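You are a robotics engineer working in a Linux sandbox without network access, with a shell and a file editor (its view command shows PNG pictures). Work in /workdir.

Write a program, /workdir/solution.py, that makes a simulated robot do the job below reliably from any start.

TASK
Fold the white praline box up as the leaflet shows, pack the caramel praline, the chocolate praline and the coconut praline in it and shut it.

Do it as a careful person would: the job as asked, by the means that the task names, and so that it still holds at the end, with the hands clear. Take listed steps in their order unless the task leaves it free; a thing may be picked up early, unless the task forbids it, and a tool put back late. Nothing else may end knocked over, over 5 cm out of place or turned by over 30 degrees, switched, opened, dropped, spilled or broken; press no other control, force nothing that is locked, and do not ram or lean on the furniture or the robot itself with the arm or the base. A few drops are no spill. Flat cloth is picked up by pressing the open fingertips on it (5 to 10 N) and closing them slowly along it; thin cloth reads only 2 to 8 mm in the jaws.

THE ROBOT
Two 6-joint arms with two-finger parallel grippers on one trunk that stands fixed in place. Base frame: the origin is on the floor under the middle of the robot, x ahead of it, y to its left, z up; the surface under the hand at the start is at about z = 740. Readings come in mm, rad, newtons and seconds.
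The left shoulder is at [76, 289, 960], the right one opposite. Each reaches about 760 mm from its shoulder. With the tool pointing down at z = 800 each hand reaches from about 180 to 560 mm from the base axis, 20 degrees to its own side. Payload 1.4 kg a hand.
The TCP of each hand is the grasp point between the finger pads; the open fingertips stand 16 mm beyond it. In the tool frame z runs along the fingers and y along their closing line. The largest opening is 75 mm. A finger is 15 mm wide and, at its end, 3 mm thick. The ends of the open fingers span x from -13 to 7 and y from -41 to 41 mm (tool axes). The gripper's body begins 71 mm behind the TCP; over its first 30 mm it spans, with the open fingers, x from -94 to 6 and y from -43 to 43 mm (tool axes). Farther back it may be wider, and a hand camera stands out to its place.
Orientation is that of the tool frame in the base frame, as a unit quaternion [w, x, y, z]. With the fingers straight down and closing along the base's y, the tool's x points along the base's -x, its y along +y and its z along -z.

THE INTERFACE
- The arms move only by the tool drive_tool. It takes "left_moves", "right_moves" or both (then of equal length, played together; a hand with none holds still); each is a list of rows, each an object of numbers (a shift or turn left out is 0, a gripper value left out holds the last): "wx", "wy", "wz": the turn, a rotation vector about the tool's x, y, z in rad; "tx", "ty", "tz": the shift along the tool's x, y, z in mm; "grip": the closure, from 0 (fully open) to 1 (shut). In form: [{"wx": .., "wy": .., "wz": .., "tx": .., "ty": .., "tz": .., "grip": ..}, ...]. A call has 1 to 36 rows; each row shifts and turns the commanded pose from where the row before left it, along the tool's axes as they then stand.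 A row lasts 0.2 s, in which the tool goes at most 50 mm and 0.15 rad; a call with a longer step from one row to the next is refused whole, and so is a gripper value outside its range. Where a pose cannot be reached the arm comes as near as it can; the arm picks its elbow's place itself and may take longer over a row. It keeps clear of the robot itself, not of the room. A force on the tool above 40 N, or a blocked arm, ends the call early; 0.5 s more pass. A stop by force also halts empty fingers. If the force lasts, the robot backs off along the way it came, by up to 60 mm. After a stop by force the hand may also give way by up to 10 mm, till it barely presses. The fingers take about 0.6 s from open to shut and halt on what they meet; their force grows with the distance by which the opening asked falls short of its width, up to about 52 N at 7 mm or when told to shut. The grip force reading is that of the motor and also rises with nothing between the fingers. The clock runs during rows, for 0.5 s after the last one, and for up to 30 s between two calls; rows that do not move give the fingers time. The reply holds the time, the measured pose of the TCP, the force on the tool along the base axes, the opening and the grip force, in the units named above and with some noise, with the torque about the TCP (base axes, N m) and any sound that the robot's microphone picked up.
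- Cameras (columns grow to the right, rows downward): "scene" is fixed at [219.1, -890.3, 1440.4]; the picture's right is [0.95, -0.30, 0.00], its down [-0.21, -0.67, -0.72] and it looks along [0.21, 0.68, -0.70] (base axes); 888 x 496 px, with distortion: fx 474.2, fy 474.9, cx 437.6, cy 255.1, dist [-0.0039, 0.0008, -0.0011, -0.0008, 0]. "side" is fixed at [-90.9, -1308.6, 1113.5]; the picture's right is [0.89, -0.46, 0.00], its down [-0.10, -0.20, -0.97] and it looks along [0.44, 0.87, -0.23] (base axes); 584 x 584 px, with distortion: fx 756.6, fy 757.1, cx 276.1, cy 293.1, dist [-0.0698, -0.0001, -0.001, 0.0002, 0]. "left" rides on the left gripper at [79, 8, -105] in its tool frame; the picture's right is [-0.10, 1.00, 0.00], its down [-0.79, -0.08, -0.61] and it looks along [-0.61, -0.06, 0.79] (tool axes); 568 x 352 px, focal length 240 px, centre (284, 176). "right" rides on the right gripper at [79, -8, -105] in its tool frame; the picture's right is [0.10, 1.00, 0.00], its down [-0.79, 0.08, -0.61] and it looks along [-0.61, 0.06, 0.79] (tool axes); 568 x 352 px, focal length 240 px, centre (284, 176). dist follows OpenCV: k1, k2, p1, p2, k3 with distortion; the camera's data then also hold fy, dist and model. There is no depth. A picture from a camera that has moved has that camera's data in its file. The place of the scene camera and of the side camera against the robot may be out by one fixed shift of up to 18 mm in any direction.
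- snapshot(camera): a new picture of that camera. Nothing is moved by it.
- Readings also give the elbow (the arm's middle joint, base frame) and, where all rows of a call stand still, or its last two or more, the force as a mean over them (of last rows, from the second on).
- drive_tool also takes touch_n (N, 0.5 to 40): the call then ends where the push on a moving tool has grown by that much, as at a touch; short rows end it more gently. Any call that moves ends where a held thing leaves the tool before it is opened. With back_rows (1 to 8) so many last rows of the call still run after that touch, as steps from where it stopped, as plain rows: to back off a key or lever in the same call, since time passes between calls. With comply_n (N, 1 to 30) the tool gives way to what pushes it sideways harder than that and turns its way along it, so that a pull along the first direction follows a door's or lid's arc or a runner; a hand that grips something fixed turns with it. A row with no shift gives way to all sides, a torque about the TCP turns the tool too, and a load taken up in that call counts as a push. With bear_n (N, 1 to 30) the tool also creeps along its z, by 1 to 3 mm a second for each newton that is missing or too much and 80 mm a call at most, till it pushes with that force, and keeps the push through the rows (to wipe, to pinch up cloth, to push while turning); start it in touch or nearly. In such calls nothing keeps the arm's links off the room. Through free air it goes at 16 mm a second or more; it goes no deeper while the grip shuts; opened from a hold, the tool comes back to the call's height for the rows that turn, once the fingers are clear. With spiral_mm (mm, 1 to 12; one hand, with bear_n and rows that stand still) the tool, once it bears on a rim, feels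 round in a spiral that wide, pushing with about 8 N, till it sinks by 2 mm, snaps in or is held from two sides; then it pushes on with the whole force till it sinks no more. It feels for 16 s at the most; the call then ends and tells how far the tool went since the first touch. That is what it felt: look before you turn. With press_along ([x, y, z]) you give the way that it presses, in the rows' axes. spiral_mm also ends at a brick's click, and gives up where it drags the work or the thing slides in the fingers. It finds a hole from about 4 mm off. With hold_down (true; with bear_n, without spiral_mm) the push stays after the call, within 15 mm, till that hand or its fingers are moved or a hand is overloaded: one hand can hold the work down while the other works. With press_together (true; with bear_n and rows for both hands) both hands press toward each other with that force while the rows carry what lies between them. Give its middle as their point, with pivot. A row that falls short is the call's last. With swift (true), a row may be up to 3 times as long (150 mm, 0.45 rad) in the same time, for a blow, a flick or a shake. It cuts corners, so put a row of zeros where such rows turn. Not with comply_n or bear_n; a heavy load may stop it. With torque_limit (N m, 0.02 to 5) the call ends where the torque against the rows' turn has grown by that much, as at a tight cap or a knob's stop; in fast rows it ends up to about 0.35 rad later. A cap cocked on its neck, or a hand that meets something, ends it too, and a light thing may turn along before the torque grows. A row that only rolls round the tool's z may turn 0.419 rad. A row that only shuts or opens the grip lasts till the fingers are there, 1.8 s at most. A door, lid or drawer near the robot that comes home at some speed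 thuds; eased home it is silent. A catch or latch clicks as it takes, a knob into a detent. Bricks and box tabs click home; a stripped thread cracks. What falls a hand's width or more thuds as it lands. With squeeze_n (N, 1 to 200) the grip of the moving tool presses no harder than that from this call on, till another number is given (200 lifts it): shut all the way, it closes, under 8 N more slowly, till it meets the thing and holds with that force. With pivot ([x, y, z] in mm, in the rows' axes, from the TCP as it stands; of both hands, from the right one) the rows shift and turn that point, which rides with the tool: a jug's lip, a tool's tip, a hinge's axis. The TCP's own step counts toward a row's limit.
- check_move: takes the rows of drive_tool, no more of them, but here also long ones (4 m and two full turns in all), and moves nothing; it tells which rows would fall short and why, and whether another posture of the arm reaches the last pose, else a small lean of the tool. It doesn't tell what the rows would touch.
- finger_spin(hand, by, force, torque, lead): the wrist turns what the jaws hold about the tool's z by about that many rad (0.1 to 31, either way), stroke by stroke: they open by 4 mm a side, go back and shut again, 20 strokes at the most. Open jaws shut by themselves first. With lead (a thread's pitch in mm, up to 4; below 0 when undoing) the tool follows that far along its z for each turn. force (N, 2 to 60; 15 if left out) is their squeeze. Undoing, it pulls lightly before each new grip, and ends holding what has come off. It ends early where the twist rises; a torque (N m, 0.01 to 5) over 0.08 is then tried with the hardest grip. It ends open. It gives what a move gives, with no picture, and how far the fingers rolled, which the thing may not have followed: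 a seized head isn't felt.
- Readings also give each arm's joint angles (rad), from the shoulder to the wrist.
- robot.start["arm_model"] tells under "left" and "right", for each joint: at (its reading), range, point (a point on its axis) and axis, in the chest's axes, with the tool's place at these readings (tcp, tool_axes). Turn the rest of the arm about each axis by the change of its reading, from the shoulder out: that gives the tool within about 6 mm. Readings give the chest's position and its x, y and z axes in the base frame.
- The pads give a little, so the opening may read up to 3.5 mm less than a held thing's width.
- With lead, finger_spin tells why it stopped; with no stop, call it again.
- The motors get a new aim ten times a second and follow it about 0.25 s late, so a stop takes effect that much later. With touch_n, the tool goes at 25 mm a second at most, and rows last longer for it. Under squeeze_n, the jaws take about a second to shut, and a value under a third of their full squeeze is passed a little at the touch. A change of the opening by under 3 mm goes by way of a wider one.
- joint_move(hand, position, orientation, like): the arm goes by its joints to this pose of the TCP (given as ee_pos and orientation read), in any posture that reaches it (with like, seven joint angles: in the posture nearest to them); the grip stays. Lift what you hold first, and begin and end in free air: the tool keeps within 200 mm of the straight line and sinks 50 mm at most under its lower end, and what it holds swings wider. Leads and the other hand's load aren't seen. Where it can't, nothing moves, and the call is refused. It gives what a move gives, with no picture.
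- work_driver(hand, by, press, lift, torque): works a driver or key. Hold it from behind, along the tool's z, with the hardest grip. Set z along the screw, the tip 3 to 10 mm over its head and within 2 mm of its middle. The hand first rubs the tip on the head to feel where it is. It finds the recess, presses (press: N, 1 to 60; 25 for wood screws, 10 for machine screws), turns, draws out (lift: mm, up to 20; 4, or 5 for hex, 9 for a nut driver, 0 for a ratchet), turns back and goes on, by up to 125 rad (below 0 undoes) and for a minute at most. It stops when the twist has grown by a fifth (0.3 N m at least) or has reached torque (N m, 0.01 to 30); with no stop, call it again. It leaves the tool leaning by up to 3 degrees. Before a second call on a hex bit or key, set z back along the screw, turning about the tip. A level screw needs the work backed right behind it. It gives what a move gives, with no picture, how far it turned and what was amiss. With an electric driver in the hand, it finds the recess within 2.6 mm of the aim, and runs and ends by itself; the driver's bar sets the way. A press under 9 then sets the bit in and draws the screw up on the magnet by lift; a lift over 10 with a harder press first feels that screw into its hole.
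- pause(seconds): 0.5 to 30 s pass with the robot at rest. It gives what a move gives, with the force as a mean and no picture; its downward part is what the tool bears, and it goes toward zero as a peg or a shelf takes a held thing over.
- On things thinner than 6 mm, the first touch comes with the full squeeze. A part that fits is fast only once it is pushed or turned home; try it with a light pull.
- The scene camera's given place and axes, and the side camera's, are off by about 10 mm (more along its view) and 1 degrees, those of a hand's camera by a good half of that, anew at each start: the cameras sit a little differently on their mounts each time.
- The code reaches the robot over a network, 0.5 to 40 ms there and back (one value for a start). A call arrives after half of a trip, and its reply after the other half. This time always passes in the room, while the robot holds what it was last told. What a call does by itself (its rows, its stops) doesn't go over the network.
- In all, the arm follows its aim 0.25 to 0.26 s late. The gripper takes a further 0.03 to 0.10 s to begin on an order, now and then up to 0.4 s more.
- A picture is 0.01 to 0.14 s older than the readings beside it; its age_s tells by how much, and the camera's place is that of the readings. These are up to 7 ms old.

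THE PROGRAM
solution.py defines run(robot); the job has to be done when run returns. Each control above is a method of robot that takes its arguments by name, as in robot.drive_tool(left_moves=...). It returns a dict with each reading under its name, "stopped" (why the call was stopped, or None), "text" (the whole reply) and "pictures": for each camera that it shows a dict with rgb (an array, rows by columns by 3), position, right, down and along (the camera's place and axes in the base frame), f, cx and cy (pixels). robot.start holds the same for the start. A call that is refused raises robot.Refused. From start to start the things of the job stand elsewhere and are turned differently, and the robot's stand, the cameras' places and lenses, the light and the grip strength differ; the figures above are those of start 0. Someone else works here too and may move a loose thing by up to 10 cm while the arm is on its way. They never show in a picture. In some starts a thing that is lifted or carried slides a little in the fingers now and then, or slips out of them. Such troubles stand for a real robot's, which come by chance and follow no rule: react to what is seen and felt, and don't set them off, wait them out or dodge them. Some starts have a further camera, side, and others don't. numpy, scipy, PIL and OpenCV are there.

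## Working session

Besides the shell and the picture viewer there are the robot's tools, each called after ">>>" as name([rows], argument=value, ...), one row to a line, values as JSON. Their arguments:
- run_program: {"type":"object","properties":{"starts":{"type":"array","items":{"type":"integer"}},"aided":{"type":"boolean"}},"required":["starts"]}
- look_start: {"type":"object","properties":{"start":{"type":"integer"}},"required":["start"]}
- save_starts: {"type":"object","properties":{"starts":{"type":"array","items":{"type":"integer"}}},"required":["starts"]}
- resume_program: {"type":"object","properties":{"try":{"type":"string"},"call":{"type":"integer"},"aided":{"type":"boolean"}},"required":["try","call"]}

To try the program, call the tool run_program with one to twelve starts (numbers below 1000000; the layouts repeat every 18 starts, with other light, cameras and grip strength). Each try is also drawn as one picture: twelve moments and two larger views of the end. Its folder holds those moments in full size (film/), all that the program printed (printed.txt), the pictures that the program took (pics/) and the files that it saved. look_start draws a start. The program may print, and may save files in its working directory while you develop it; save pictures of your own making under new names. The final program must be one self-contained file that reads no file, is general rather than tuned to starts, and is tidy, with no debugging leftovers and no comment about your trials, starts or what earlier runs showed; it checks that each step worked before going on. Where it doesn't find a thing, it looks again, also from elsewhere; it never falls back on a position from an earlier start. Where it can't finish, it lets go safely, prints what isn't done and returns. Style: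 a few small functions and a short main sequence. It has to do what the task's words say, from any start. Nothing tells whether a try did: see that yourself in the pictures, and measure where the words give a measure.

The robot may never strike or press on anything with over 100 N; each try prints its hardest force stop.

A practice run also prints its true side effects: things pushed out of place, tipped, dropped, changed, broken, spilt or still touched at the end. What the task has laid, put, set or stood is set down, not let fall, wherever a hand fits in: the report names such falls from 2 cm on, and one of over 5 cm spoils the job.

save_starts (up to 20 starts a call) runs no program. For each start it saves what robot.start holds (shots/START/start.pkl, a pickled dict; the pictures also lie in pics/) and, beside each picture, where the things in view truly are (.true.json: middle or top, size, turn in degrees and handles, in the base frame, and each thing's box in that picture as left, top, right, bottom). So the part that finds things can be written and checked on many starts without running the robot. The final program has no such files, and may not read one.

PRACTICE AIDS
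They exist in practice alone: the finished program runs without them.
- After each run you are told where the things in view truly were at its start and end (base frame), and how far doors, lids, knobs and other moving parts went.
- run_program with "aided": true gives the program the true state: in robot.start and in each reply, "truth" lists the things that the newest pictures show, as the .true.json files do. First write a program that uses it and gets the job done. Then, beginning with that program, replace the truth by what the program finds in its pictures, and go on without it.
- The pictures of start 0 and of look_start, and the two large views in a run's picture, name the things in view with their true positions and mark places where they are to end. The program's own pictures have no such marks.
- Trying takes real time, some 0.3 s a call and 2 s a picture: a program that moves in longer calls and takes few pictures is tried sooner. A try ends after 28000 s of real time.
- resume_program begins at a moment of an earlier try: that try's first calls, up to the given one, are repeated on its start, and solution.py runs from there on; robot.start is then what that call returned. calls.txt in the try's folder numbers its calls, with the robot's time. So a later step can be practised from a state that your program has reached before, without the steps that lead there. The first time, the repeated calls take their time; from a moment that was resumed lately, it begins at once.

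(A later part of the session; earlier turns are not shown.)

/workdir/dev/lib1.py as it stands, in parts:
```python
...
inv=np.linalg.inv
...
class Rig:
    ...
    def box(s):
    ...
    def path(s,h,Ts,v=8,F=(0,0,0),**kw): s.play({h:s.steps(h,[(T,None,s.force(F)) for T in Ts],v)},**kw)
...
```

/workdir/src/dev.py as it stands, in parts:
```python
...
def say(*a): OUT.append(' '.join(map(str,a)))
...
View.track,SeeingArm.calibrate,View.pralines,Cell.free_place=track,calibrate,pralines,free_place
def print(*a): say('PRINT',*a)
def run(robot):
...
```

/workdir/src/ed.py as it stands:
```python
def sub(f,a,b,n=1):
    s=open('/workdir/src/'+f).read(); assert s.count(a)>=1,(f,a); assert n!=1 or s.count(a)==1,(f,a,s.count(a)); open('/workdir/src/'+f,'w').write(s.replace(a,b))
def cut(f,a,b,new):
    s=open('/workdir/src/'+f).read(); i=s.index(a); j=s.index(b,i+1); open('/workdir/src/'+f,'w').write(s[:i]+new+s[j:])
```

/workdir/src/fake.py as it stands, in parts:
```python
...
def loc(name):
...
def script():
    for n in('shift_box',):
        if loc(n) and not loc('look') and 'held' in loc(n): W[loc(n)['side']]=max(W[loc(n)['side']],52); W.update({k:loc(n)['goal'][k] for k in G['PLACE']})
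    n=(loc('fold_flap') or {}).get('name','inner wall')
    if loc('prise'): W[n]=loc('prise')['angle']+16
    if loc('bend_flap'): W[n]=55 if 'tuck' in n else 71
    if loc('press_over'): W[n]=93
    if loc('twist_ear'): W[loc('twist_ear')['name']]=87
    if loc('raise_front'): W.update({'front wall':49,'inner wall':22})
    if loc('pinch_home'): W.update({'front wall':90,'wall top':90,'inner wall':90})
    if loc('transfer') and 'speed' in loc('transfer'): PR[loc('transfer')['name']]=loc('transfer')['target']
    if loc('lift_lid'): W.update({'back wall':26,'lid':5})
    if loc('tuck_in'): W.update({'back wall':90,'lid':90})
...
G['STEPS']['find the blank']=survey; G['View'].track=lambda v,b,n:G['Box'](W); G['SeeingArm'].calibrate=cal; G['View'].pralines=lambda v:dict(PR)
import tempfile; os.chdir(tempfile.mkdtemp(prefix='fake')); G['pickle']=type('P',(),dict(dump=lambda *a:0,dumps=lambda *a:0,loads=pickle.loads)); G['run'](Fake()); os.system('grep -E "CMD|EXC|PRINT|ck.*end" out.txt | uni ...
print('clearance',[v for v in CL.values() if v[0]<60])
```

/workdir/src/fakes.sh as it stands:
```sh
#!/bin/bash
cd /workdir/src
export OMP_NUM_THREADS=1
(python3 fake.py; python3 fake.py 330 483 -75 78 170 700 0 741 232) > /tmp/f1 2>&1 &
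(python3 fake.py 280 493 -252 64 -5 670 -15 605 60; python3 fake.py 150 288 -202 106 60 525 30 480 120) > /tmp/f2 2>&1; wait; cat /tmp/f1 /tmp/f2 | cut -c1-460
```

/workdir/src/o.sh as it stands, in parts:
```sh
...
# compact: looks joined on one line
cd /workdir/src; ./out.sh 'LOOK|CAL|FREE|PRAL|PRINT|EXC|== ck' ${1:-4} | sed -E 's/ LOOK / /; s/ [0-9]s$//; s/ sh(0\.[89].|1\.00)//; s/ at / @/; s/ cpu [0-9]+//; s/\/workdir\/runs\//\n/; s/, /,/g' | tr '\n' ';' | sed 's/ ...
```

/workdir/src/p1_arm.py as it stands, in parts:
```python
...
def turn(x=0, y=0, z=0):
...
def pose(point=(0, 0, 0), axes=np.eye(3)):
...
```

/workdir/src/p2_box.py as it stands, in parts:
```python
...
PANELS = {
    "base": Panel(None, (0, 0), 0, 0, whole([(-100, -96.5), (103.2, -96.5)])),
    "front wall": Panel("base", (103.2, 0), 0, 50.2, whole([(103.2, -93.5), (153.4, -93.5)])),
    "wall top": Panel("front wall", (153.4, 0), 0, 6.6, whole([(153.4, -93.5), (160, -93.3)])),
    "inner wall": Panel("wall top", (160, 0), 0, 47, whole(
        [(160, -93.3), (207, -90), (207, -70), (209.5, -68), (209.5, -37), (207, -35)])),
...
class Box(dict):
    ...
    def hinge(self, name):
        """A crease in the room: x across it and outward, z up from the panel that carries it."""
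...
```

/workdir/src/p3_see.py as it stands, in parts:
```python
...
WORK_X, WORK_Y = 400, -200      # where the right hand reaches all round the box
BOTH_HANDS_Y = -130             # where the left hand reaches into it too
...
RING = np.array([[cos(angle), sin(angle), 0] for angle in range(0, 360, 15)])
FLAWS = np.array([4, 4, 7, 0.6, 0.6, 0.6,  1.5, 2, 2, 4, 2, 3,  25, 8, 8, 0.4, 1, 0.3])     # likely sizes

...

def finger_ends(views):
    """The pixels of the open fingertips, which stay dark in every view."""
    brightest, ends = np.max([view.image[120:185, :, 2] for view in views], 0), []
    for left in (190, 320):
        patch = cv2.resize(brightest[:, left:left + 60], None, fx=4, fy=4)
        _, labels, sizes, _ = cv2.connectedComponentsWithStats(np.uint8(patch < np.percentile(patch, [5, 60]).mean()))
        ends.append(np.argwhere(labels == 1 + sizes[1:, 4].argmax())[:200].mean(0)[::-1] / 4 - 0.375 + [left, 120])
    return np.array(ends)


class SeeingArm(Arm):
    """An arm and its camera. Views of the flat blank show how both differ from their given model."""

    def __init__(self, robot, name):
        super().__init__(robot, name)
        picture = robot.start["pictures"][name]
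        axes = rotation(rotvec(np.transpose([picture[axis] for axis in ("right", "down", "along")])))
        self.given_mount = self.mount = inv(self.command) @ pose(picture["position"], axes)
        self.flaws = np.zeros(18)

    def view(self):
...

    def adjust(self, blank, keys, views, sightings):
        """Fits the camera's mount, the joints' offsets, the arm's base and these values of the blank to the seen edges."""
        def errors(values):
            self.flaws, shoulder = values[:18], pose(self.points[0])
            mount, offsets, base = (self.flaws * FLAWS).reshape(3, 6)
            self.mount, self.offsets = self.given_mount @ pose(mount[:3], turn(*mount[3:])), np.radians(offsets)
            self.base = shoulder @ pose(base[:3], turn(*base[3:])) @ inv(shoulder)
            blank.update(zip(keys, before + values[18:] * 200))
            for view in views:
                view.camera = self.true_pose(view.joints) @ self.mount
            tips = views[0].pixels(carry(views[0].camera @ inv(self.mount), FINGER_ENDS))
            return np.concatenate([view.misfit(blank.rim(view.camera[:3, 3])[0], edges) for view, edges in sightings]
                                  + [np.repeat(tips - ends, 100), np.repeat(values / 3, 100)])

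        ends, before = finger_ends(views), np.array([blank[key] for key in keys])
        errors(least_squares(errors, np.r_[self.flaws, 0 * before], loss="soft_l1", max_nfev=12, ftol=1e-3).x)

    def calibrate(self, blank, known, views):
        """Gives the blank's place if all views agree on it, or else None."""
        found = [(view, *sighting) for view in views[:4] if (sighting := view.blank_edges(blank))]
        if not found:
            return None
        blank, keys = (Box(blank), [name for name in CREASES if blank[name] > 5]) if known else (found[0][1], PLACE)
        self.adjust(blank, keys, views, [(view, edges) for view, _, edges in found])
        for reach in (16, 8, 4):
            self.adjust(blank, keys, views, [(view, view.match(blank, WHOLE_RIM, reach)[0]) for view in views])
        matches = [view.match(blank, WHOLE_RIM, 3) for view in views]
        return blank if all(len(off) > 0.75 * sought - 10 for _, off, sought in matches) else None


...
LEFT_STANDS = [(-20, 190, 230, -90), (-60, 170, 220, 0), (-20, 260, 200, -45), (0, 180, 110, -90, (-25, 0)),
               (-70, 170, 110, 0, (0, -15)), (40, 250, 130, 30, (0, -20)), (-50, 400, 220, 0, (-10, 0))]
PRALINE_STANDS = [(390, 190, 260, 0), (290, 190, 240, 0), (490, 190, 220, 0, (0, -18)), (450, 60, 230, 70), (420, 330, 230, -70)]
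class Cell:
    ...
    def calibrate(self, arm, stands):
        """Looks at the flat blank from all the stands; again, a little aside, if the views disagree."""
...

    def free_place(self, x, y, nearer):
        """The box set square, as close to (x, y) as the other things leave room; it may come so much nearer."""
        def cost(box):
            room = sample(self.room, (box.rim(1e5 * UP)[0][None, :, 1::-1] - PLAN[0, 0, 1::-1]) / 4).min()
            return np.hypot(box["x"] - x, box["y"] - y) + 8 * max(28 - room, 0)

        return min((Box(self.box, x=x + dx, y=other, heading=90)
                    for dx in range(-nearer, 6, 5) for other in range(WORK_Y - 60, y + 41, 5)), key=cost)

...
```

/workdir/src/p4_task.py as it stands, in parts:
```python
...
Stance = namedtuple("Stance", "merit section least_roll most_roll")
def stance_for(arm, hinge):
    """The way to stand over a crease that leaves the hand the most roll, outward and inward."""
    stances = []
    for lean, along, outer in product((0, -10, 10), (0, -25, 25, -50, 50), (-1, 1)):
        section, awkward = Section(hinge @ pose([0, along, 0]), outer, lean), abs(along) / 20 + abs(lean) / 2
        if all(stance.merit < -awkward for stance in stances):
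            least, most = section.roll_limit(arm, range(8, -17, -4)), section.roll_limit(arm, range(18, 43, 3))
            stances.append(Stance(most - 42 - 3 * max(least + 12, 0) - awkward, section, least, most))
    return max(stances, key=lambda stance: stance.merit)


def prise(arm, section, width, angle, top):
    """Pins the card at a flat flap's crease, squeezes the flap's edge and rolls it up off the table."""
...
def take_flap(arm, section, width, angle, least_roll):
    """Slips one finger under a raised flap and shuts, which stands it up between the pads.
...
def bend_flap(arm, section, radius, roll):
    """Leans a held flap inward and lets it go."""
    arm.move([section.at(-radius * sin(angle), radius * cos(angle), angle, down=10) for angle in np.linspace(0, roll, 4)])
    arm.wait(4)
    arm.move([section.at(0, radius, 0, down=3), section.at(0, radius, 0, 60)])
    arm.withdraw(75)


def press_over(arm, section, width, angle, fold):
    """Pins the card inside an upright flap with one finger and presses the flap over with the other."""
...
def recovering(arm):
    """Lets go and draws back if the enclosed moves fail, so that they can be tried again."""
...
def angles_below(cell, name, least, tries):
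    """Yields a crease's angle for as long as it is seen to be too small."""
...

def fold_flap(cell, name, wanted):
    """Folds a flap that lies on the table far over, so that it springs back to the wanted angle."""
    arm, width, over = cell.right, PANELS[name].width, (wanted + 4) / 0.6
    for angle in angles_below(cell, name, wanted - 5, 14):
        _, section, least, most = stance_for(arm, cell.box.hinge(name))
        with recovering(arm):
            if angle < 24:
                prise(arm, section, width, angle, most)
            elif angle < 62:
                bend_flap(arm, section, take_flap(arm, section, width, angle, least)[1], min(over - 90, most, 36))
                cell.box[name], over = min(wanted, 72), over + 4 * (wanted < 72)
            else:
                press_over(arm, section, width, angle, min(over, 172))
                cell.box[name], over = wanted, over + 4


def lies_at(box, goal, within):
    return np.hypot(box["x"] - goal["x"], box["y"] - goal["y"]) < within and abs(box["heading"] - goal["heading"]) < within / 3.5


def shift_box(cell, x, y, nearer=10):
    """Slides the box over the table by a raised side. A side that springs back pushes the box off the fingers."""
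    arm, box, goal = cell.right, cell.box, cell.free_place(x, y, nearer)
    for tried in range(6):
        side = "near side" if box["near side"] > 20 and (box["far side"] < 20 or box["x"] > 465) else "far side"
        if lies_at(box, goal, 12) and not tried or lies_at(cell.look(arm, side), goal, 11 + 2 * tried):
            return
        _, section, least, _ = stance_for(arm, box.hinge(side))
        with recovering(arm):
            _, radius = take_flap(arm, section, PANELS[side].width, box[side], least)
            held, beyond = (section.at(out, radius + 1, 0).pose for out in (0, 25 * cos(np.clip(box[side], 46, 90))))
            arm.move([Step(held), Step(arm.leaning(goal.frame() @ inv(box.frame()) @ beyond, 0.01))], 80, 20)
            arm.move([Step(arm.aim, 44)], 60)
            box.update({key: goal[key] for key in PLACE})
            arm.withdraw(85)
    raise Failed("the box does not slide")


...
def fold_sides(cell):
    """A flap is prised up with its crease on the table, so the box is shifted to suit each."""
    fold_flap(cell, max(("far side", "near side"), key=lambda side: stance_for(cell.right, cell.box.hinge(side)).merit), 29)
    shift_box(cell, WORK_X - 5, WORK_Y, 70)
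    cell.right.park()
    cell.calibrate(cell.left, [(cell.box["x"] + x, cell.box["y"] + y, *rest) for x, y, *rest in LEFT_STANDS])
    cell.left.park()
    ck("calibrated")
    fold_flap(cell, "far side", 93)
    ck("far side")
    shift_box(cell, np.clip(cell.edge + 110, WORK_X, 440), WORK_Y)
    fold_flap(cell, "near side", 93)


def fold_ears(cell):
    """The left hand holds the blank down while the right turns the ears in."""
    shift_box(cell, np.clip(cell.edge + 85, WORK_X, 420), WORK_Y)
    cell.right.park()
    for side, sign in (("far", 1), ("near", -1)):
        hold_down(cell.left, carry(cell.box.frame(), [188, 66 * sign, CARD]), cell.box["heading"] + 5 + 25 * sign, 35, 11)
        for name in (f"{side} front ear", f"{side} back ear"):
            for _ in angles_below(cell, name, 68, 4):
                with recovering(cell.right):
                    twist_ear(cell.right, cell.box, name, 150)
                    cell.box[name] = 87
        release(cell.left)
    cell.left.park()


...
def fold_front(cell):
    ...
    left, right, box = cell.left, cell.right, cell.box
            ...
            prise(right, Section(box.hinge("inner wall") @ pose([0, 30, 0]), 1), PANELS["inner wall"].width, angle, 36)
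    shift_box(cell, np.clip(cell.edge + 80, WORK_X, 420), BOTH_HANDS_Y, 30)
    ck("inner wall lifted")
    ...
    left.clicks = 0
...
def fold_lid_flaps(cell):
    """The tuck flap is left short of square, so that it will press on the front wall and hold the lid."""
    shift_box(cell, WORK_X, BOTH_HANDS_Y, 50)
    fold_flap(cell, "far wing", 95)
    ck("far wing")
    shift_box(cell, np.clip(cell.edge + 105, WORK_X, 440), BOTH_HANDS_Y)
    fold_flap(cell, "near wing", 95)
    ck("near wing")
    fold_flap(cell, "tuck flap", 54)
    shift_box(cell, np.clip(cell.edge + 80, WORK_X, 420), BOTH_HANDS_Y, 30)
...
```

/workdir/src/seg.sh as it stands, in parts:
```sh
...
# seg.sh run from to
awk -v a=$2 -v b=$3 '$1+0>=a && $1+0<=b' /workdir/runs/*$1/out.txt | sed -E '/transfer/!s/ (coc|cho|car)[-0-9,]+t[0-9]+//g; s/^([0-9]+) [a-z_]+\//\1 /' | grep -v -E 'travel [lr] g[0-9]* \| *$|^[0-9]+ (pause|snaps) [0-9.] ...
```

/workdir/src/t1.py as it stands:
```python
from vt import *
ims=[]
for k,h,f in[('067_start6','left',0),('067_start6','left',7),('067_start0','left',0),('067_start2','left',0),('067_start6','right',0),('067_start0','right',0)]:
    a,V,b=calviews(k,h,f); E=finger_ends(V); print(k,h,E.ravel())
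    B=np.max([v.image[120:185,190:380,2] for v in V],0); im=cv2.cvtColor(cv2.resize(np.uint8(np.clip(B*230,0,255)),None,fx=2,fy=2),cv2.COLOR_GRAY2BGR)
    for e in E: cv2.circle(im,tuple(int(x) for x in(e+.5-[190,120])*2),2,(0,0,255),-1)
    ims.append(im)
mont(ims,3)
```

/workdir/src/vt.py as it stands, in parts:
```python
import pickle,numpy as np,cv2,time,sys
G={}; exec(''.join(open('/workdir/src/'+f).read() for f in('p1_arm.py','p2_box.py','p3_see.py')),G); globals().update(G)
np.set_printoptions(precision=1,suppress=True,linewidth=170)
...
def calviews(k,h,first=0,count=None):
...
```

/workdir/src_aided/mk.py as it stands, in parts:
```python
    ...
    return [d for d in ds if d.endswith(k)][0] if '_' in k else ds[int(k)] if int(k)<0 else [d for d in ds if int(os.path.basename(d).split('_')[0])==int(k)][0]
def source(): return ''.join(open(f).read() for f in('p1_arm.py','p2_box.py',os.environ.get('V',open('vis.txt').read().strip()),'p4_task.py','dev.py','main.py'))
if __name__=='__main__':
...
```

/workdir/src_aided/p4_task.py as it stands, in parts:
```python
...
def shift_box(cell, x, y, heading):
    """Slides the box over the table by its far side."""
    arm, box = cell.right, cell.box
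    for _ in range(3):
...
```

View /workdir/view/a.png

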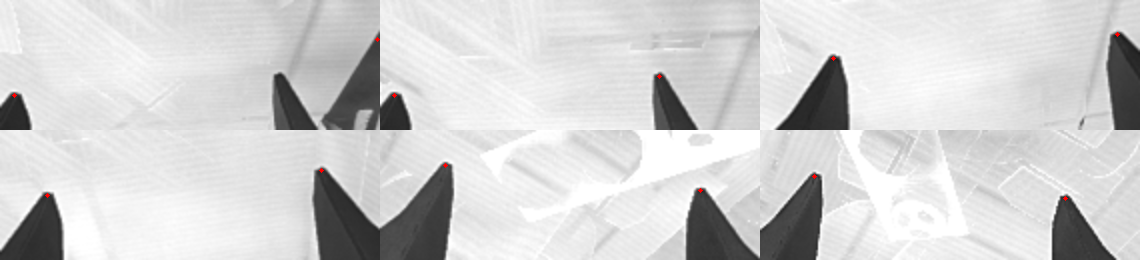

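```bash
cd /workdir/src; python3 - <<'E'
from ed import *
f='p3_see.py'
cut(f,'def finger_ends','class SeeingArm','''def finger_ends(views):
    """The pixels of the open fingertips, which stay dark in every view."""
    brightest = cv2.resize(np.max([view.image[100:205, :, 2] for view in views], 0), None, fx=4, fy=4)
    dark, ends = brightest < np.percentile(brightest[:, 640:1640], [3, 60]).mean(), []
    columns, middle = np.flatnonzero(dark[-40:].all(0)), dark.shape[1] // 2
    for left in (columns[columns < middle].max(initial=80) - 80, columns[columns > middle].min(initial=2000)):
        labels = cv2.connectedComponents(np.uint8(dark[:, left:left + 80]))[1]
        ends.append((np.argwhere(labels == labels[-1, 40])[:200].mean(0)[::-1] + [left, 400]) / 4 - 0.375)
    return np.array(ends)


''')
sub(f,'FLAWS = np.array([4, 4, 7,','FLAWS = np.array([5, 5, 7,')
sub(f,'(40, 250, 130, 30, (0, -20))','(-40, 180, 130, 35, (0, -15))')
sub(f,'''        if not found:
            return None
''','''        if not found:
            return None
        self.flaws = np.zeros(18)
''')
sub(f,'''        return blank if all(len(off) > 0.75 * sought - 10 for _, off, sought in matches) else None
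''','''        if all(len(off) > 0.7 * sought - 15 for _, off, sought in matches):
            return blank
        self.assume(np.zeros(18))
''')
sub(f,'''        self.flaws = np.zeros(18)
        blank, keys''','''        blank, keys''')
cut(f,'    def adjust(self','            blank.update(zip(keys','''    def assume(self, flaws):
        """Takes on these errors of the camera's mount, of the joints' readings and of the arm's base."""
        self.flaws, shoulder = flaws, pose(self.points[0])
        mount, offsets, base = (flaws * FLAWS).reshape(3, 6)
        self.mount, self.offsets = self.given_mount @ pose(mount[:3], turn(*mount[3:])), np.radians(offsets)
        self.base = shoulder @ pose(base[:3], turn(*base[3:])) @ inv(shoulder)

    def adjust(self, blank, keys, views, sightings):
        """Fits the arm's flaws and these values of the blank to the seen edges and fingertips."""
        def errors(values):
            self.assume(values[:18])
''')
f='p4_task.py'
sub(f,'range(18, 43, 3))','range(18, 49, 3))')
sub(f,'Stance(most - 42 - 3 *','Stance(min(most - 45, most / 2 - 24) - 3 *')
sub(f,'angle, down=10) for angle in np.linspace(0, roll, 4)]','angle, down=9) for angle in np.linspace(0, roll, 4)]')
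cut(f,'def fold_flap','def lies_at','''def fold_flap(cell, name, wanted, place=None):
    """Folds a flap that lies on the table far over, so that it springs back to the wanted angle."""
    arm, width, over = cell.right, PANELS[name].width, (wanted + 3) / 0.6
    if place:
        shift_box(cell, place)
    for angle in angles_below(cell, name, wanted - 5, 14):
        if place and not lies_at(cell.box, place, 35):
            shift_box(cell, place)
            continue
        _, section, least, most = stance_for(arm, cell.box.hinge(name))
        with recovering(arm):
            if angle < 23:
                prise(arm, section, width, angle, min(most, 42))
            elif angle < 64:
                bend_flap(arm, section, take_flap(arm, section, width, angle, least)[1], min(over - 90, most))
                cell.box[name], over = min(wanted, 78), over + 4 * (wanted < 64)
            else:
                press_over(arm, section, width, angle, np.clip(over, 150, 172))
                cell.box[name], over = wanted, over + 4


''')
sub(f,'def shift_box(cell, x, y, nearer=10):','def shift_box(cell, goal):')
sub(f,'arm, box, goal = cell.right, cell.box, cell.free_place(x, y, nearer)','arm, box = cell.right, cell.box')
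sub(f,'.merit), 29)','.merit), 28)')
sub(f,'shift_box(cell, WORK_X - 5, WORK_Y, 70)','place = cell.free_place(WORK_X - 5, WORK_Y, 70)\n    shift_box(cell, place)')
sub(f,'fold_flap(cell, "far side", 93)','fold_flap(cell, "far side", 81, place)')
sub(f,'''    shift_box(cell, np.clip(cell.edge + 110, WORK_X, 440), WORK_Y)
    fold_flap(cell, "near side", 93)''','''    fold_flap(cell, "near side", 81, cell.free_place(np.clip(cell.edge + 110, WORK_X, 440), WORK_Y))''')
sub(f,'shift_box(cell, np.clip(cell.edge + 85, WORK_X, 420), WORK_Y)','shift_box(cell, cell.free_place(np.clip(cell.edge + 85, WORK_X, 420), WORK_Y))')
sub(f,'shift_box(cell, np.clip(cell.edge + 80, WORK_X, 420), BOTH_HANDS_Y, 30)','shift_box(cell, cell.free_place(np.clip(cell.edge + 80, WORK_X, 420), BOTH_HANDS_Y, 30))',2)
sub(f,'''    shift_box(cell, WORK_X, BOTH_HANDS_Y, 50)
    fold_flap(cell, "far wing", 95)''','''    fold_flap(cell, "far wing", 95, cell.free_place(WORK_X, BOTH_HANDS_Y, 50))''')
sub(f,'''    shift_box(cell, np.clip(cell.edge + 105, WORK_X, 440), BOTH_HANDS_Y)
    fold_flap(cell, "near wing", 95)''','''    fold_flap(cell, "near wing", 95, cell.free_place(np.clip(cell.edge + 105, WORK_X, 440), BOTH_HANDS_Y))''')
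sub(f,'"tuck flap", 54)','"tuck flap", 55)')
sub('p3_see.py','def free_place(self, x, y, nearer):','def free_place(self, x, y, nearer=10):')
sub('fake.py',"55 if 'tuck' in n else 71","0.6*(90+loc('bend_flap')['roll'])-2")
sub('dev.py',"def print(*a)","_bend=bend_flap\ndef bend_flap(a,s,radius,roll): say('BEND',round(radius),round(roll)); _bend(a,s,radius,roll)\ndef print(*a)")
E
python3 t1.py; ./mk.py; sed -i 's/"CMD|EXC/"BEND|CMD|EXC/; s/| head -8/| head -12 | tr "\\\\n" ";"/' fake.py; ./fakes.sh | cut -c1-300
```

```text
067_start6 left [197.  167.2 330.9 158.3]
067_start6 left [197.  167.2 330.8 158.4]
067_start0 left [226.5 148.6 370.8 137.9]
067_start2 left [213.2 152.2 354.2 143.1]
067_start6 right [216.7 143.  349.9 149.9]
067_start0 right [212.7 146.3 342.2 153.6]
BEND 11 48;BEND 12 48;BEND 10 48;BEND 18 45;BEND 11 7;== ck 561 end t=890 cpu 8;clearance [(23, ['twist_ear', 'move'], [-94.0, 55.0, -120.0], [100.0, 22.0, -105.0], [[310.0, -0.0, 719.0], [463.0, -78.0, 773.0]]), (45, ['roll_over', 'follow'], [-74.0, -55.0, -90.0], [-94.0, -55.0, -90.0], [[358.0, -4
BEND 11 48;BEND 10 39;BEND 10 48;BEND 17 39;BEND 10 7;== ck 630 end t=984 cpu 17;clearance [(23, ['twist_ear', 'move'], [-94.0, 55.0, -120.0], [100.0, 22.0, -105.0], [[329.0, -1.0, 718.0], [482.0, -78.0, 773.0]]), (45, ['roll_over', 'follow'], [-74.0, -55.0, -90.0], [-94.0, -55.0, -90.0], [[368.0, -
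BEND 11 48;BEND 12 48;BEND 10 48;BEND 17 45;BEND 10 7;== ck 561 end t=886 cpu 10;clearance [(18, ['twist_ear', 'move'], [-94.0, 55.0, -120.0], [100.0, -22.0, -105.0], [[324.0, -43.0, 714.0], [474.0, -111.0, 772.0]]), (45, ['roll_over', 'follow'], [-54.0, -55.0, -90.0], [100.0, -22.0, -105.0], [[365.
BEND 10 48;BEND 19 48;BEND 10 48;BEND 17 48;BEND 12 7;== ck 606 end t=941 cpu 7;clearance [(26, ['twist_ear', 'move'], [-94.0, -55.0, -90.0], [-45.0, 40.0, -45.0], [[410.0, -4.0, 712.0], [340.0, -83.0, 776.0]]), (45, ['roll_over', 'follow'], [-74.0, -55.0, -90.0], [100.0, 22.0, -105.0], [[298.0, -81
```

```bash
cd /workdir/src; python3 - <<'E'
from ed import *
f='p3_see.py'
sub(f,'max(initial=80) - 80,','max(initial=128) - 128,')
sub(f,'left:left + 80]','left:left + 128]')
sub(f,'labels[-1, 40]','labels[-1, 64]')
E
python3 t1.py; cat > t2.py <<'E'
from vt import *
for s in(6,0,2,4):
    a,V,b=calviews(f'067_start{s}','left'); b=a.calibrate(b,True,V); print(bool(b),a.flaws*FLAWS)
E
python3 t2.py; ./mk.py
```

```text
067_start6 left [197.  167.2 330.9 158.3]
067_start6 left [197.  167.2 330.8 158.4]
067_start0 left [226.5 148.6 399.2 133.4]
067_start2 left [213.2 152.2 354.2 143.1]
067_start6 right [216.7 143.  349.9 149.9]
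067_start0 right [212.7 146.3 342.2 153.6]
True [10.9 -6.4  2.3  0.3 -0.  -0.7  1.1 -1.1 -0.6 -1.1  0.9  3.7  3.  -1.6 -6.7  0.9 -1.1 -0. ]
False [0. 0. 0. 0. 0. 0. 0. 0. 0. 0. 0. 0. 0. 0. 0. 0. 0. 0.]
True [-1.7 -1.2  7.3 -0.8  0.4 -0.8 -0.5 -0.5 -0.7  2.6 -1.6 -1.4 18.3  4.4 -3.9  0.9 -0.9  0. ]
True [-4.3 -0.5  0.8  0.2  0.2 -0.6  1.2 -1.9 -0.  -0.5  0.7  1.6  6.6  1.3 -2.   1.6 -0.6 -0. ]
```

```bash
cd /workdir/src; python3 - <<'E'
from ed import *
f='p3_see.py'
cut(f,'    for left in (columns','    return np.array(ends)','''    for inner in (columns[columns < middle].max(initial=99), columns[columns > middle].min(initial=2000)):
        labels = cv2.connectedComponents(np.uint8(dark[:, inner - 64:inner + 64]))[1]
        ends.append((np.argwhere(labels == labels[-1].max())[:200].mean(0)[::-1] + [inner - 64, 400]) / 4 - 0.375)
''')
E
python3 t1.py; python3 t2.py; ./mk.py
```

```text
067_start6 left [197.  167.2 329.3 157.4]
067_start6 left [197.  167.2 329.3 157.5]
067_start0 left [226.5 148.6 368.4 136.9]
067_start2 left [213.2 152.2 350.2 139.8]
067_start6 right [222.4 137.4 349.9 149.9]
067_start0 right [216.9 142.5 342.2 153.6]
True [12.3 -6.1  1.2  0.2 -0.4 -0.3  1.1 -1.2 -0.7 -1.1  0.9  4.2  3.7 -1.9 -6.8  0.9 -1.  -0. ]
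True [-6.8  2.4  8.6 -0.6 -0.1 -0.1  0.9 -1.4 -0.7 -0.1  3.7 -2.6 -3.1 -4.8 -4.8  1.1 -0.4 -0. ]
True [ 1.2 -0.3  4.4 -0.9 -0.4  0.3 -0.4 -0.2 -1.   2.7 -1.4  0.2 18.3  3.9 -4.9  0.9 -0.9  0. ]
True [-0.9  0.5 -2.4  0.1 -0.8  0.7  1.3 -1.8 -0.3 -0.3  0.8  3.3  7.9  1.  -3.3  1.5 -0.5 -0. ]
```

>>> run_program(starts=[0,2,4,6], aided=true)

```text
start 0: the program ran to its end; ended at 469 s after 288 calls; force stops 0; side effects: treat box inner is still touched; picture: runs/068_start0/film.png
truly, at the start (base frame, mm): white praline box middle [493.0, -252.0, 741.0], turned 154.0 degrees; caramel praline middle [463.0, 53.0, 758.0], turned -160.0 degrees; white praline box inside top [493.0, -253.0, 743.0], turned 154.0 degrees; chocolate praline middle [436.0, 128.0, 758.0], turned -120.0 degrees; coconut praline middle [408.0, 203.0, 758.0], turned -80.0 degrees; praline board middle [436.0, 128.0, 745.0], turned 20.0 degrees; white praline box right front ear middle [440.0, -84.0, 741.0], turned to -0.0 degrees (shut 90.0, open 0.0); white praline box right side middle [384.0, -199.0, 741.0], turned to 0.0 degrees (shut 90.0, open 0.0); white praline box right back ear middle [329.0, -313.0, 741.0], turned to 0.0 degrees (shut 90.0, open 0.0); white praline box inner wall middle [573.0, -87.0, 741.0], turned to 0.0 degrees (shut 90.0, open 0.0); white praline box wall top middle [561.0, -112.0, 741.0], turned to -0.0 degrees (shut 90.0, open 0.0); white praline box front wall middle [549.0, -138.0, 741.0], turned to -0.0 degrees (shut 90.0, open 0.0); white praline box back wall middle [438.0, -366.0, 741.0], turned to -0.0 degrees (shut 90.0, open 0.0); white praline box right lid wing middle [283.0, -430.0, 741.0], turned to 0.0 degrees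 (shut 90.0, open 0.0); white praline box lid middle [385.0, -475.0, 741.0], turned to 0.0 degrees (shut 90.0, open 0.0); white praline box left side middle [603.0, -305.0, 741.0], turned to 0.0 degrees (shut 90.0, open 0.0)
truly, at the end (base frame, mm): white praline box middle [401.0, -222.0, 742.0], turned 177.0 degrees; caramel praline middle [463.0, 53.0, 758.0], turned -160.0 degrees; white praline box inside top [401.0, -224.0, 743.0], turned 177.0 degrees; chocolate praline middle [436.0, 128.0, 758.0], turned -120.0 degrees; coconut praline middle [408.0, 203.0, 758.0], turned -80.0 degrees; white praline box inner wall middle [411.0, -39.0, 741.0], turned to 0.2 degrees (shut 90.0, open 0.0); white praline box wall top middle [409.0, -67.0, 741.0], turned to -0.2 degrees (shut 90.0, open 0.0); white praline box left front ear middle [479.0, -126.0, 772.0], turned to 86.7 degrees (shut 90.0, open 0.0); white praline box front wall middle [408.0, -96.0, 742.0], turned to 0.0 degrees (shut 90.0, open 0.0); white praline box right front ear middle [333.0, -119.0, 772.0], turned to 87.4 degrees (shut 90.0, open 0.0); praline board middle [436.0, 128.0, 745.0], turned 20.0 degrees; white praline box left side middle [502.0, -228.0, 766.0], turned to 79.1 degrees (shut 90.0, open 0.0); white praline box right side middle [299.0, -217.0, 766.0], turned to 78.5 degrees (shut 90.0, open 0.0); white praline box left back ear middle [469.0, -327.0, 771.0], turned to 85.1 degrees (shut 90.0, open 0.0); white praline box right back ear middle [292.0, -343.0, 766.0], turned to -1.0 degrees (shut 90.0, open 0.0); white praline box back wall middle [394.0, -349.0, 742.0], turned to -0.2 degrees (shut 90.0, open 0.0)
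truly, parts that move: white praline box right front ear turns from 90 (shut) to 0 (open) degrees: -0 at the start, -3 to 149.5 on the way, 87.4 at the end; white praline box right side turns from 90 (shut) to 0 (open) degrees: 0 at the start, 0 to 136.6 on the way, 78.5 at the end; white praline box right back ear turns from 90 (shut) to 0 (open) degrees: 0 at the start, -3.1 to 0.2 on the way, -1 at the end; white praline box inner wall turns from 90 (shut) to 0 (open) degrees: 0 at the start, 0 to 0.2 on the way, 0.2 at the end; white praline box wall top turns from 90 (shut) to 0 (open) degrees: -0 at the start, -0.2 to 0.1 on the way, -0.2 at the end; white praline box front wall turns from 90 (shut) to 0 (open) degrees: -0 at the start, -0.5 to 0.8 on the way, 0 at the end; white praline box back wall turns from 90 (shut) to 0 (open) degrees: -0 at the start, -1.1 to 0.2 on the way, -0.2 at the end; white praline box right lid wing turns from 90 (shut) to 0 (open) degrees: 0 at the start, 0 to 0.1 on the way, 0.1 at the end

start 2: the program ran to its end; ended at 414 s after 280 calls; force stops 0; side effects: treat box inner is still touched; picture: runs/068_start2/film.png
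truly, at the start (base frame, mm): white praline box middle [312.0, -199.0, 741.0], turned 152.0 degrees; caramel praline middle [481.0, 121.0, 758.0], turned -88.0 degrees; white praline box inside top [312.0, -200.0, 743.0], turned 152.0 degrees; chocolate praline middle [401.0, 118.0, 758.0], turned -48.0 degrees; coconut praline middle [321.0, 115.0, 758.0], turned -8.0 degrees; praline board middle [401.0, 118.0, 745.0], turned 92.0 degrees; white praline box right front ear middle [265.0, -29.0, 741.0], turned to -0.0 degrees (shut 90.0, open 0.0); white praline box inner wall middle [398.0, -37.0, 741.0], turned to 0.0 degrees (shut 90.0, open 0.0); white praline box wall top middle [385.0, -62.0, 741.0], turned to -0.0 degrees (shut 90.0, open 0.0); white praline box front wall middle [372.0, -87.0, 741.0], turned to -0.0 degrees (shut 90.0, open 0.0); white praline box right side middle [205.0, -141.0, 741.0], turned to 0.0 degrees (shut 90.0, open 0.0); white praline box left side middle [420.0, -256.0, 741.0], turned to 0.0 degrees (shut 90.0, open 0.0); white praline box back wall middle [253.0, -310.0, 741.0], turned to -0.0 degrees (shut 90.0, open 0.0); white praline box left front ear middle [480.0, -143.0, 741.0], turned to -0.0 degrees (shut 90.0, open 0.0); white praline box left back ear middle [360.0, -367.0, 741.0], turned to 0.0 degrees (shut 90.0, open 0.0); red napkin middle [551.0, 310.0, 753.0], its own corners [[619.0, 294.0, 741.0], [626.0, 374.0, 751.0], [450.0, 289.0, 741.0], [558.0, 210.0, 742.0]], 35% lying open
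truly, at the end (base frame, mm): white praline box middle [398.0, -206.0, 742.0], turned 179.0 degrees; caramel praline middle [481.0, 121.0, 758.0], turned -88.0 degrees; white praline box inside top [398.0, -208.0, 743.0], turned 179.0 degrees; chocolate praline middle [401.0, 118.0, 758.0], turned -48.0 degrees; coconut praline middle [321.0, 115.0, 758.0], turned -8.0 degrees; white praline box inner wall middle [401.0, -23.0, 741.0], turned to 0.3 degrees (shut 90.0, open 0.0); white praline box wall top middle [400.0, -51.0, 741.0], turned to -0.2 degrees (shut 90.0, open 0.0); white praline box front wall middle [400.0, -80.0, 742.0], turned to 0.0 degrees (shut 90.0, open 0.0); white praline box left front ear middle [472.0, -107.0, 771.0], turned to 86.4 degrees (shut 90.0, open 0.0); praline board middle [401.0, 118.0, 745.0], turned 92.0 degrees; white praline box right front ear middle [327.0, -106.0, 771.0], turned to 87.4 degrees (shut 90.0, open 0.0); white praline box left side middle [499.0, -208.0, 766.0], turned to 79.8 degrees (shut 90.0, open 0.0); white praline box right side middle [297.0, -205.0, 766.0], turned to 79.6 degrees (shut 90.0, open 0.0); praline box leaflet middle [637.0, -177.0, 873.0], turned -88.0 degrees; white praline box left back ear middle [470.0, -307.0, 771.0], turned to 86.4 degrees (shut 90.0, open 0.0); white praline box right back ear middle [295.0, -331.0, 766.0], turned to -0.9 degrees (shut 90.0, open 0.0)
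truly, parts that move: white praline box right front ear turns from 90 (shut) to 0 (open) degrees: -0 at the start, -5.8 to 149.6 on the way, 87.4 at the end; white praline box inner wall turns from 90 (shut) to 0 (open) degrees: 0 at the start, 0 to 0.5 on the way, 0.3 at the end; white praline box wall top turns from 90 (shut) to 0 (open) degrees: -0 at the start, -0.3 to 0.1 on the way, -0.2 at the end; white praline box front wall turns from 90 (shut) to 0 (open) degrees: -0 at the start, -0.8 to 0.5 on the way, 0 at the end; white praline box right side turns from 90 (shut) to 0 (open) degrees: 0 at the start, 0 to 138.5 on the way, 79.6 at the end; white praline box left side turns from 90 (shut) to 0 (open) degrees: 0 at the start, 0 to 138.6 on the way, 79.8 at the end; white praline box back wall turns from 90 (shut) to 0 (open) degrees: -0 at the start, -0.9 to 0.2 on the way, -0.1 at the end; white praline box left front ear turns from 90 (shut) to 0 (open) degrees: -0 at the start, -6.1 to 147.8 on the way, 86.4 at the end

start 4: the program ran to its end; ended at 592 s after 361 calls; force stops 0; side effects: none; picture: runs/068_start4/film.png
truly, at the start (base frame, mm): white praline box middle [483.0, -75.0, 741.0], turned 168.0 degrees; caramel praline middle [741.0, 232.0, 758.0], turned -86.0 degrees; white praline box inside top [483.0, -76.0, 743.0], turned 168.0 degrees; chocolate praline middle [662.0, 227.0, 758.0], turned -46.0 degrees; coconut praline middle [582.0, 222.0, 758.0], turned -6.0 degrees; white praline box right side middle [364.0, -49.0, 741.0], turned to 0.0 degrees (shut 90.0, open 0.0); white praline box right back ear middle [338.0, -172.0, 741.0], turned to 0.0 degrees (shut 90.0, open 0.0); white praline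 box right front ear middle [391.0, 76.0, 741.0], turned to -0.0 degrees (shut 90.0, open 0.0); white praline box inner wall middle [522.0, 104.0, 741.0], turned to 0.0 degrees (shut 90.0, open 0.0); white praline box wall top middle [516.0, 77.0, 741.0], turned to -0.0 degrees (shut 90.0, open 0.0); white praline box back wall middle [456.0, -198.0, 741.0], turned to -0.0 degrees (shut 90.0, open 0.0); white praline box front wall middle [510.0, 49.0, 741.0], turned to -0.0 degrees (shut 90.0, open 0.0); white praline box right lid wing middle [321.0, -297.0, 741.0], turned to 0.0 degrees (shut 90.0, open 0.0); white praline box lid middle [431.0, -317.0, 741.0], turned to -0.0 degrees (shut 90.0, open 0.0); praline board middle [662.0, 227.0, 745.0], turned 94.0 degrees; white praline box left side middle [602.0, -100.0, 741.0], turned to 0.0 degrees (shut 90.0, open 0.0)
truly, at the end (base frame, mm): white praline box middle [402.0, -118.0, 741.0], turned -179.0 degrees; caramel praline middle [741.0, 232.0, 758.0], turned -86.0 degrees; white praline box inside top [402.0, -119.0, 743.0], turned -179.0 degrees; chocolate praline middle [662.0, 227.0, 758.0], turned -46.0 degrees; coconut praline middle [582.0, 222.0, 758.0], turned -6.0 degrees; white praline box right back ear middle [329.0, -219.0, 772.0], turned to 88.1 degrees (shut 90.0, open 0.0); white praline box left back ear middle [477.0, -216.0, 771.0], turned to 85.1 degrees (shut 90.0, open 0.0); white praline box back wall middle [405.0, -244.0, 742.0], turned to 0.2 degrees (shut 90.0, open 0.0); white praline box right side middle [299.0, -120.0, 766.0], turned to 76.9 degrees (shut 90.0, open 0.0); white praline box left side middle [503.0, -115.0, 766.0], turned to 79.7 degrees (shut 90.0, open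 0.0); white praline box right front ear middle [326.0, -20.0, 773.0], turned to 87.3 degrees (shut 90.0, open 0.0); white praline box left front ear middle [471.0, -16.0, 771.0], turned to 87.2 degrees (shut 90.0, open 0.0); white praline box lid middle [408.0, -366.0, 742.0], turned to -0.2 degrees (shut 90.0, open 0.0); white praline box front wall middle [399.0, 9.0, 742.0], turned to 0.0 degrees (shut 90.0, open 0.0); white praline box right lid wing middle [296.0, -372.0, 742.0], turned to 0.0 degrees (shut 90.0, open 0.0); white praline box wall top middle [398.0, 37.0, 742.0], turned to -0.0 degrees (shut 90.0, open 0.0)
truly, parts that move: white praline box right side turns from 90 (shut) to 0 (open) degrees: 0 at the start, 0 to 134.1 on the way, 76.9 at the end; white praline box right back ear turns from 90 (shut) to 0 (open) degrees: 0 at the start, -4.8 to 151.1 on the way, 88.1 at the end; white praline box right front ear turns from 90 (shut) to 0 (open) degrees: -0 at the start, -0.4 to 149.9 on the way, 87.3 at the end; white praline box inner wall turns from 90 (shut) to 0 (open) degrees: 0 at the start, 0 to 2.3 on the way, 0 at the end; white praline box wall top turns from 90 (shut) to 0 (open) degrees: -0 at the start, -0.2 to 1.2 on the way, -0 at the end; white praline box back wall turns from 90 (shut) to 0 (open) degrees: -0 at the start, -0.7 to 0.9 on the way, 0.2 at the end; white praline box front wall turns from 90 (shut) to 0 (open) degrees: -0 at the start, -4.4 to 0.4 on the way, 0 at the end; white praline box right lid wing turns from 90 (shut) to 0 (open) degrees: 0 at the start, 0 to 0.1 on the way, 0 at the end

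start 6: the program ran to its end; ended at 408 s after 278 calls; force stops 0; side effects: treat box inner is still touched; picture: runs/068_start6/film.png
truly, at the start (base frame, mm): white praline box middle [424.0, -199.0, 741.0], turned 153.0 degrees; caramel praline middle [424.0, 173.0, 758.0], turned -51.0 degrees; white praline box inside top [423.0, -200.0, 743.0], turned 153.0 degrees; chocolate praline middle [362.0, 123.0, 758.0], turned -11.0 degrees; coconut praline middle [300.0, 72.0, 758.0], turned 29.0 degrees; praline board middle [362.0, 123.0, 745.0], turned 129.0 degrees; white praline box right side middle [316.0, -143.0, 741.0], turned to 0.0 degrees (shut 90.0, open 0.0); white praline box right back ear middle [258.0, -255.0, 741.0], turned to 0.0 degrees (shut 90.0, open 0.0); white praline box right front ear middle [375.0, -30.0, 741.0], turned to -0.0 degrees (shut 90.0, open 0.0); white praline box back wall middle [365.0, -311.0, 741.0], turned to -0.0 degrees (shut 90.0, open 0.0); white praline box front wall middle [482.0, -86.0, 741.0], turned to -0.0 degrees (shut 90.0, open 0.0); white praline box wall top middle [495.0, -61.0, 741.0], turned to -0.0 degrees (shut 90.0, open 0.0); white praline box right lid wing middle [209.0, -371.0, 741.0], turned to 0.0 degrees (shut 90.0, open 0.0); white praline box inner wall middle [508.0, -36.0, 741.0], turned to 0.0 degrees (shut 90.0, open 0.0); white praline box left side middle [532.0, -255.0, 741.0], turned to 0.0 degrees (shut 90.0, open 0.0); white praline box lid middle [310.0, -419.0, 741.0], turned to -0.0 degrees (shut 90.0, open 0.0)
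truly, at the end (base frame, mm): white praline box middle [404.0, -206.0, 742.0], turned -179.0 degrees; caramel praline middle [424.0, 173.0, 758.0], turned -51.0 degrees; white praline box inside top [404.0, -208.0, 743.0], turned -179.0 degrees; chocolate praline middle [362.0, 123.0, 758.0], turned -11.0 degrees; coconut praline middle [300.0, 72.0, 758.0], turned 29.0 degrees; white praline box inner wall middle [402.0, -23.0, 742.0], turned to 0.1 degrees (shut 90.0, open 0.0); white praline box wall top middle [402.0, -51.0, 742.0], turned to -0.1 degrees (shut 90.0, open 0.0); white praline box left front ear middle [475.0, -106.0, 771.0], turned to 86.5 degrees (shut 90.0, open 0.0); white praline box front wall middle [403.0, -80.0, 742.0], turned to -0.0 degrees (shut 90.0, open 0.0); white praline box right front ear middle [294.0, -80.0, 764.0], turned to -1.1 degrees (shut 90.0, open 0.0); praline board middle [362.0, 123.0, 745.0], turned 129.0 degrees; white praline box left side middle [505.0, -205.0, 766.0], turned to 79.7 degrees (shut 90.0, open 0.0); white praline box right side middle [296.0, -207.0, 764.0], turned to 62.6 degrees (shut 90.0, open 0.0); white praline box left back ear middle [478.0, -306.0, 771.0], turned to 86.1 degrees (shut 90.0, open 0.0); white praline box right back ear middle [296.0, -334.0, 764.0], turned to -0.9 degrees (shut 90.0, open 0.0); red napkin middle [651.0, 259.0, 753.0], its own corners [[719.0, 243.0, 741.0], [726.0, 324.0, 751.0], [550.0, 239.0, 741.0], [658.0, 160.0, 742.0]], 35% lying open
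truly, parts that move: white praline box right side turns from 90 (shut) to 0 (open) degrees: 0 at the start, 0 to 137 on the way, 62.6 at the end; white praline box right back ear turns from 90 (shut) to 0 (open) degrees: 0 at the start, -3.7 to 0.1 on the way, -0.9 at the end; white praline box right front ear turns from 90 (shut) to 0 (open) degrees: -0 at the start, -12 to -0 on the way, -1.1 at the end; white praline box back wall turns from 90 (shut) to 0 (open) degrees: -0 at the start, -0.5 to 0.3 on the way, -0.1 at the end; white praline box front wall turns from 90 (shut) to 0 (open) degrees: -0 at the start, -1.8 to 0.3 on the way, -0 at the end; white praline box wall top turns from 90 (shut) to 0 (open) degrees: -0 at the start, -0.2 to 0.4 on the way, -0.1 at the end; white praline box right lid wing turns from 90 (shut) to 0 (open) degrees: 0 at the start, 0 to 0 on the way, 0 at the end; white praline box inner wall turns from 90 (shut) to 0 (open) degrees: 0 at the start, 0 to 1 on the way, 0.1 at the end
```

```bash
cd /workdir/src; cat > o.py <<'E'
#!/usr/bin/env python3
# o.py [n runs] [from ck name]
import sys,glob,re,os
ds=sorted(glob.glob('/workdir/runs/*'),key=lambda d:(int(os.path.basename(d).split('_')[0]),d))[-int(sys.argv[1]) if len(sys.argv)>1 else -4:]
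for d in ds:
    L=open(d+'/out.txt').read().split('\n'); out=[]
    if len(sys.argv)>2:
        i=[k for k,l in enumerate(L) if l.startswith('== ck') and sys.argv[2] in l]; L=L[i[0]:] if i else L
    for l in L:
        if ' LOOK ' in l:
            l=re.sub(r' at [-0-9,]+| \ds$| sh(0\.[89].|1\.00)| LOOK','',l)
            l=re.sub(r'(-?\d+)\((-?\d+)\)',lambda m:m[1] if abs(int(m[1])-int(m[2]))<4 else m[0],l); out.append(l.replace(' ',':',1))
        elif l.startswith('== ck'): out.append('['+re.sub(r'== ck | cpu \d+| done','',l)+']')
        elif l.startswith('CAL'): out+=[] if 'True' in l else [l[:16]]
        elif l.startswith('FREE'): out.append('>'+l.split('-> ')[1])
        elif l.startswith('BEND'): out.append('B'+l.split()[2])
        elif re.search('PRAL|PRINT|EXC',l): out.append('<'+re.sub(r"PRINT Trying again: |; the commanded.*|\(the readings.*|<run_path>.|'run:\d+', 'main:\d+', |stopped in | \((left|right) hand\)",'',l)+'>')
    print(os.path.basename(d),*out)
os.system('date')
E
chmod +x o.py; ./o.py
```

```text
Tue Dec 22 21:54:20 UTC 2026
068_start0 [31 stage 0 t=25] 34:NS-1 44:NS14 54:NS25 >395,-225 57:NS24 69:NS42 [92 calibrated t=116] 95:FS1 105:FS2 115:FS1 125:FS5 135:FS21 145:FS33 B48 158:FS79 [158 far side t=260] >400,-225 161:FS79 173:FS79 176:NS40 B45 189:NS-35(78) 199:NS78 [199 stage 1 t=329] >400,-225 206:FF-1 sh0.39 220:FF87 223:FB-1 237:FB84 245:NF-1 sh0.79 258:NF-0(87) <the near front ear is not between the fingers> 268:NF2(87) sh0.79 <the near front ear is not between the fingers> 278:NF1(87) <the near front ear is not between the fingers> 288:NF-0(87) sh0.72 <EXC Failed: the near front ear stays at -0 degrees ['fold_ears:952', 'angles_below:848']> [288 end t=469]
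068_start2 [31 stage 0 t=25] 34:FS-2 44:FS3 54:FS21 64:FS35 >380,-200 67:FS35 79:FS46 [102 calibrated t=137] 105:FS45 B48 118:FS81 [118 far side t=162] >400,-200 121:FS81 133:FS81 136:NS1 146:NS19 156:NS30 B48 169:NS-39(80) <the right arm: out of reach> 178:NS77 [178 stage 1 t=263] >400,-200 181:FS80 193:FS81 200:FF-1 sh0.27 213:FF87 216:FB-1 229:FB86 237:NF-1 250:NF-1(87) sh0.76 <the near front ear is not between the fingers> 260:NF1(87) <the near front ear is not between the fingers> 270:NF1(87) <the near front ear is not between the fingers> 280:NF1(87) sh0.79 <EXC Failed: the near front ear stays at 1 degrees ['fold_ears:952', 'angles_below:848']> [280 end t=414]
068_start4 [31 stage 0 t=24] 34:NS-0 44:NS16 54:NS25 >395,-200 57:NS26 69:NS47 [92 calibrated t=114] 95:FS2 105:FS20 115:FS32 B48 128:FS79 [128 far side t=181] >430,-200 131:FS79 143:FS79 146:NS45 B42 159:NS-27(77) 169:NS77 [169 stage 1 t=249] >405,-200 176:FF-1 sh0.27 189:FF88 192:FB-1 205:FB85 213:NF-1 sh0.66 226:NF7(88) sh0.78 <the near front ear is not between the fingers> 236:NF91 sh0.72 239:NB-6(-0) sh0.74 252:NB88 sh0.79 [255 stage 2 t=399] 258:IW56(0) sh0.68 >400,-130 261:FS75(80) 273:FS79 285:FS81 sh0.77 [285 inner wall lifted t=438] 292:FW6(-0) IW-13(0) 302:FW0 IW-0 312:FW0 IW-1 322:FW0 IW-1 332:FW0 IW-1 342:FW1 IW-1 352:FW0 IW-1 <EXC Failed: the inner wall's tabs do not click home ['fold_front:1057']> [361 end t=592]
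068_start6 [31 stage 0 t=24] 34:NS-1 44:NS18 54:NS32 >395,-250 57:NS32 69:NS43 [92 calibrated t=111] 95:FS3 105:FS3 115:FS7 125:FS24 B48 138:FS80 [138 far side t=209] >400,-250 141:FS80 153:FS80 156:NS42 B45 169:NS-32(79) 179:NS102(79) sh0.73 [179 stage 1 t=271] >405,-215 182:FS79 194:FS79 201:FF-1 sh0.24 214:FF87 217:FB-1 230:FB85 238:NF-18(-1) <the near front ear is not between the fingers> 248:NF-30(-1) <the near front ear is not between the fingers> 258:NF-15(-1) sh0.78 <the near front ear is not between the fingers> 268:NF19(-1) <the near front ear is not between the fingers> 278:NF17(-1) <EXC Failed: the near front ear stays at 17 degrees ['fold_ears:952', 'angles_below:848']> [278 end t=408]
```

```bash
cd /workdir/src; H=0.72 python3 vt.py 2 1 068_start0:189:t 068_start6:179:f 068_start0:258:n 068_start0:258:t 068_start4:258:f 068_start4:176:f
```

```text
(no output)
```

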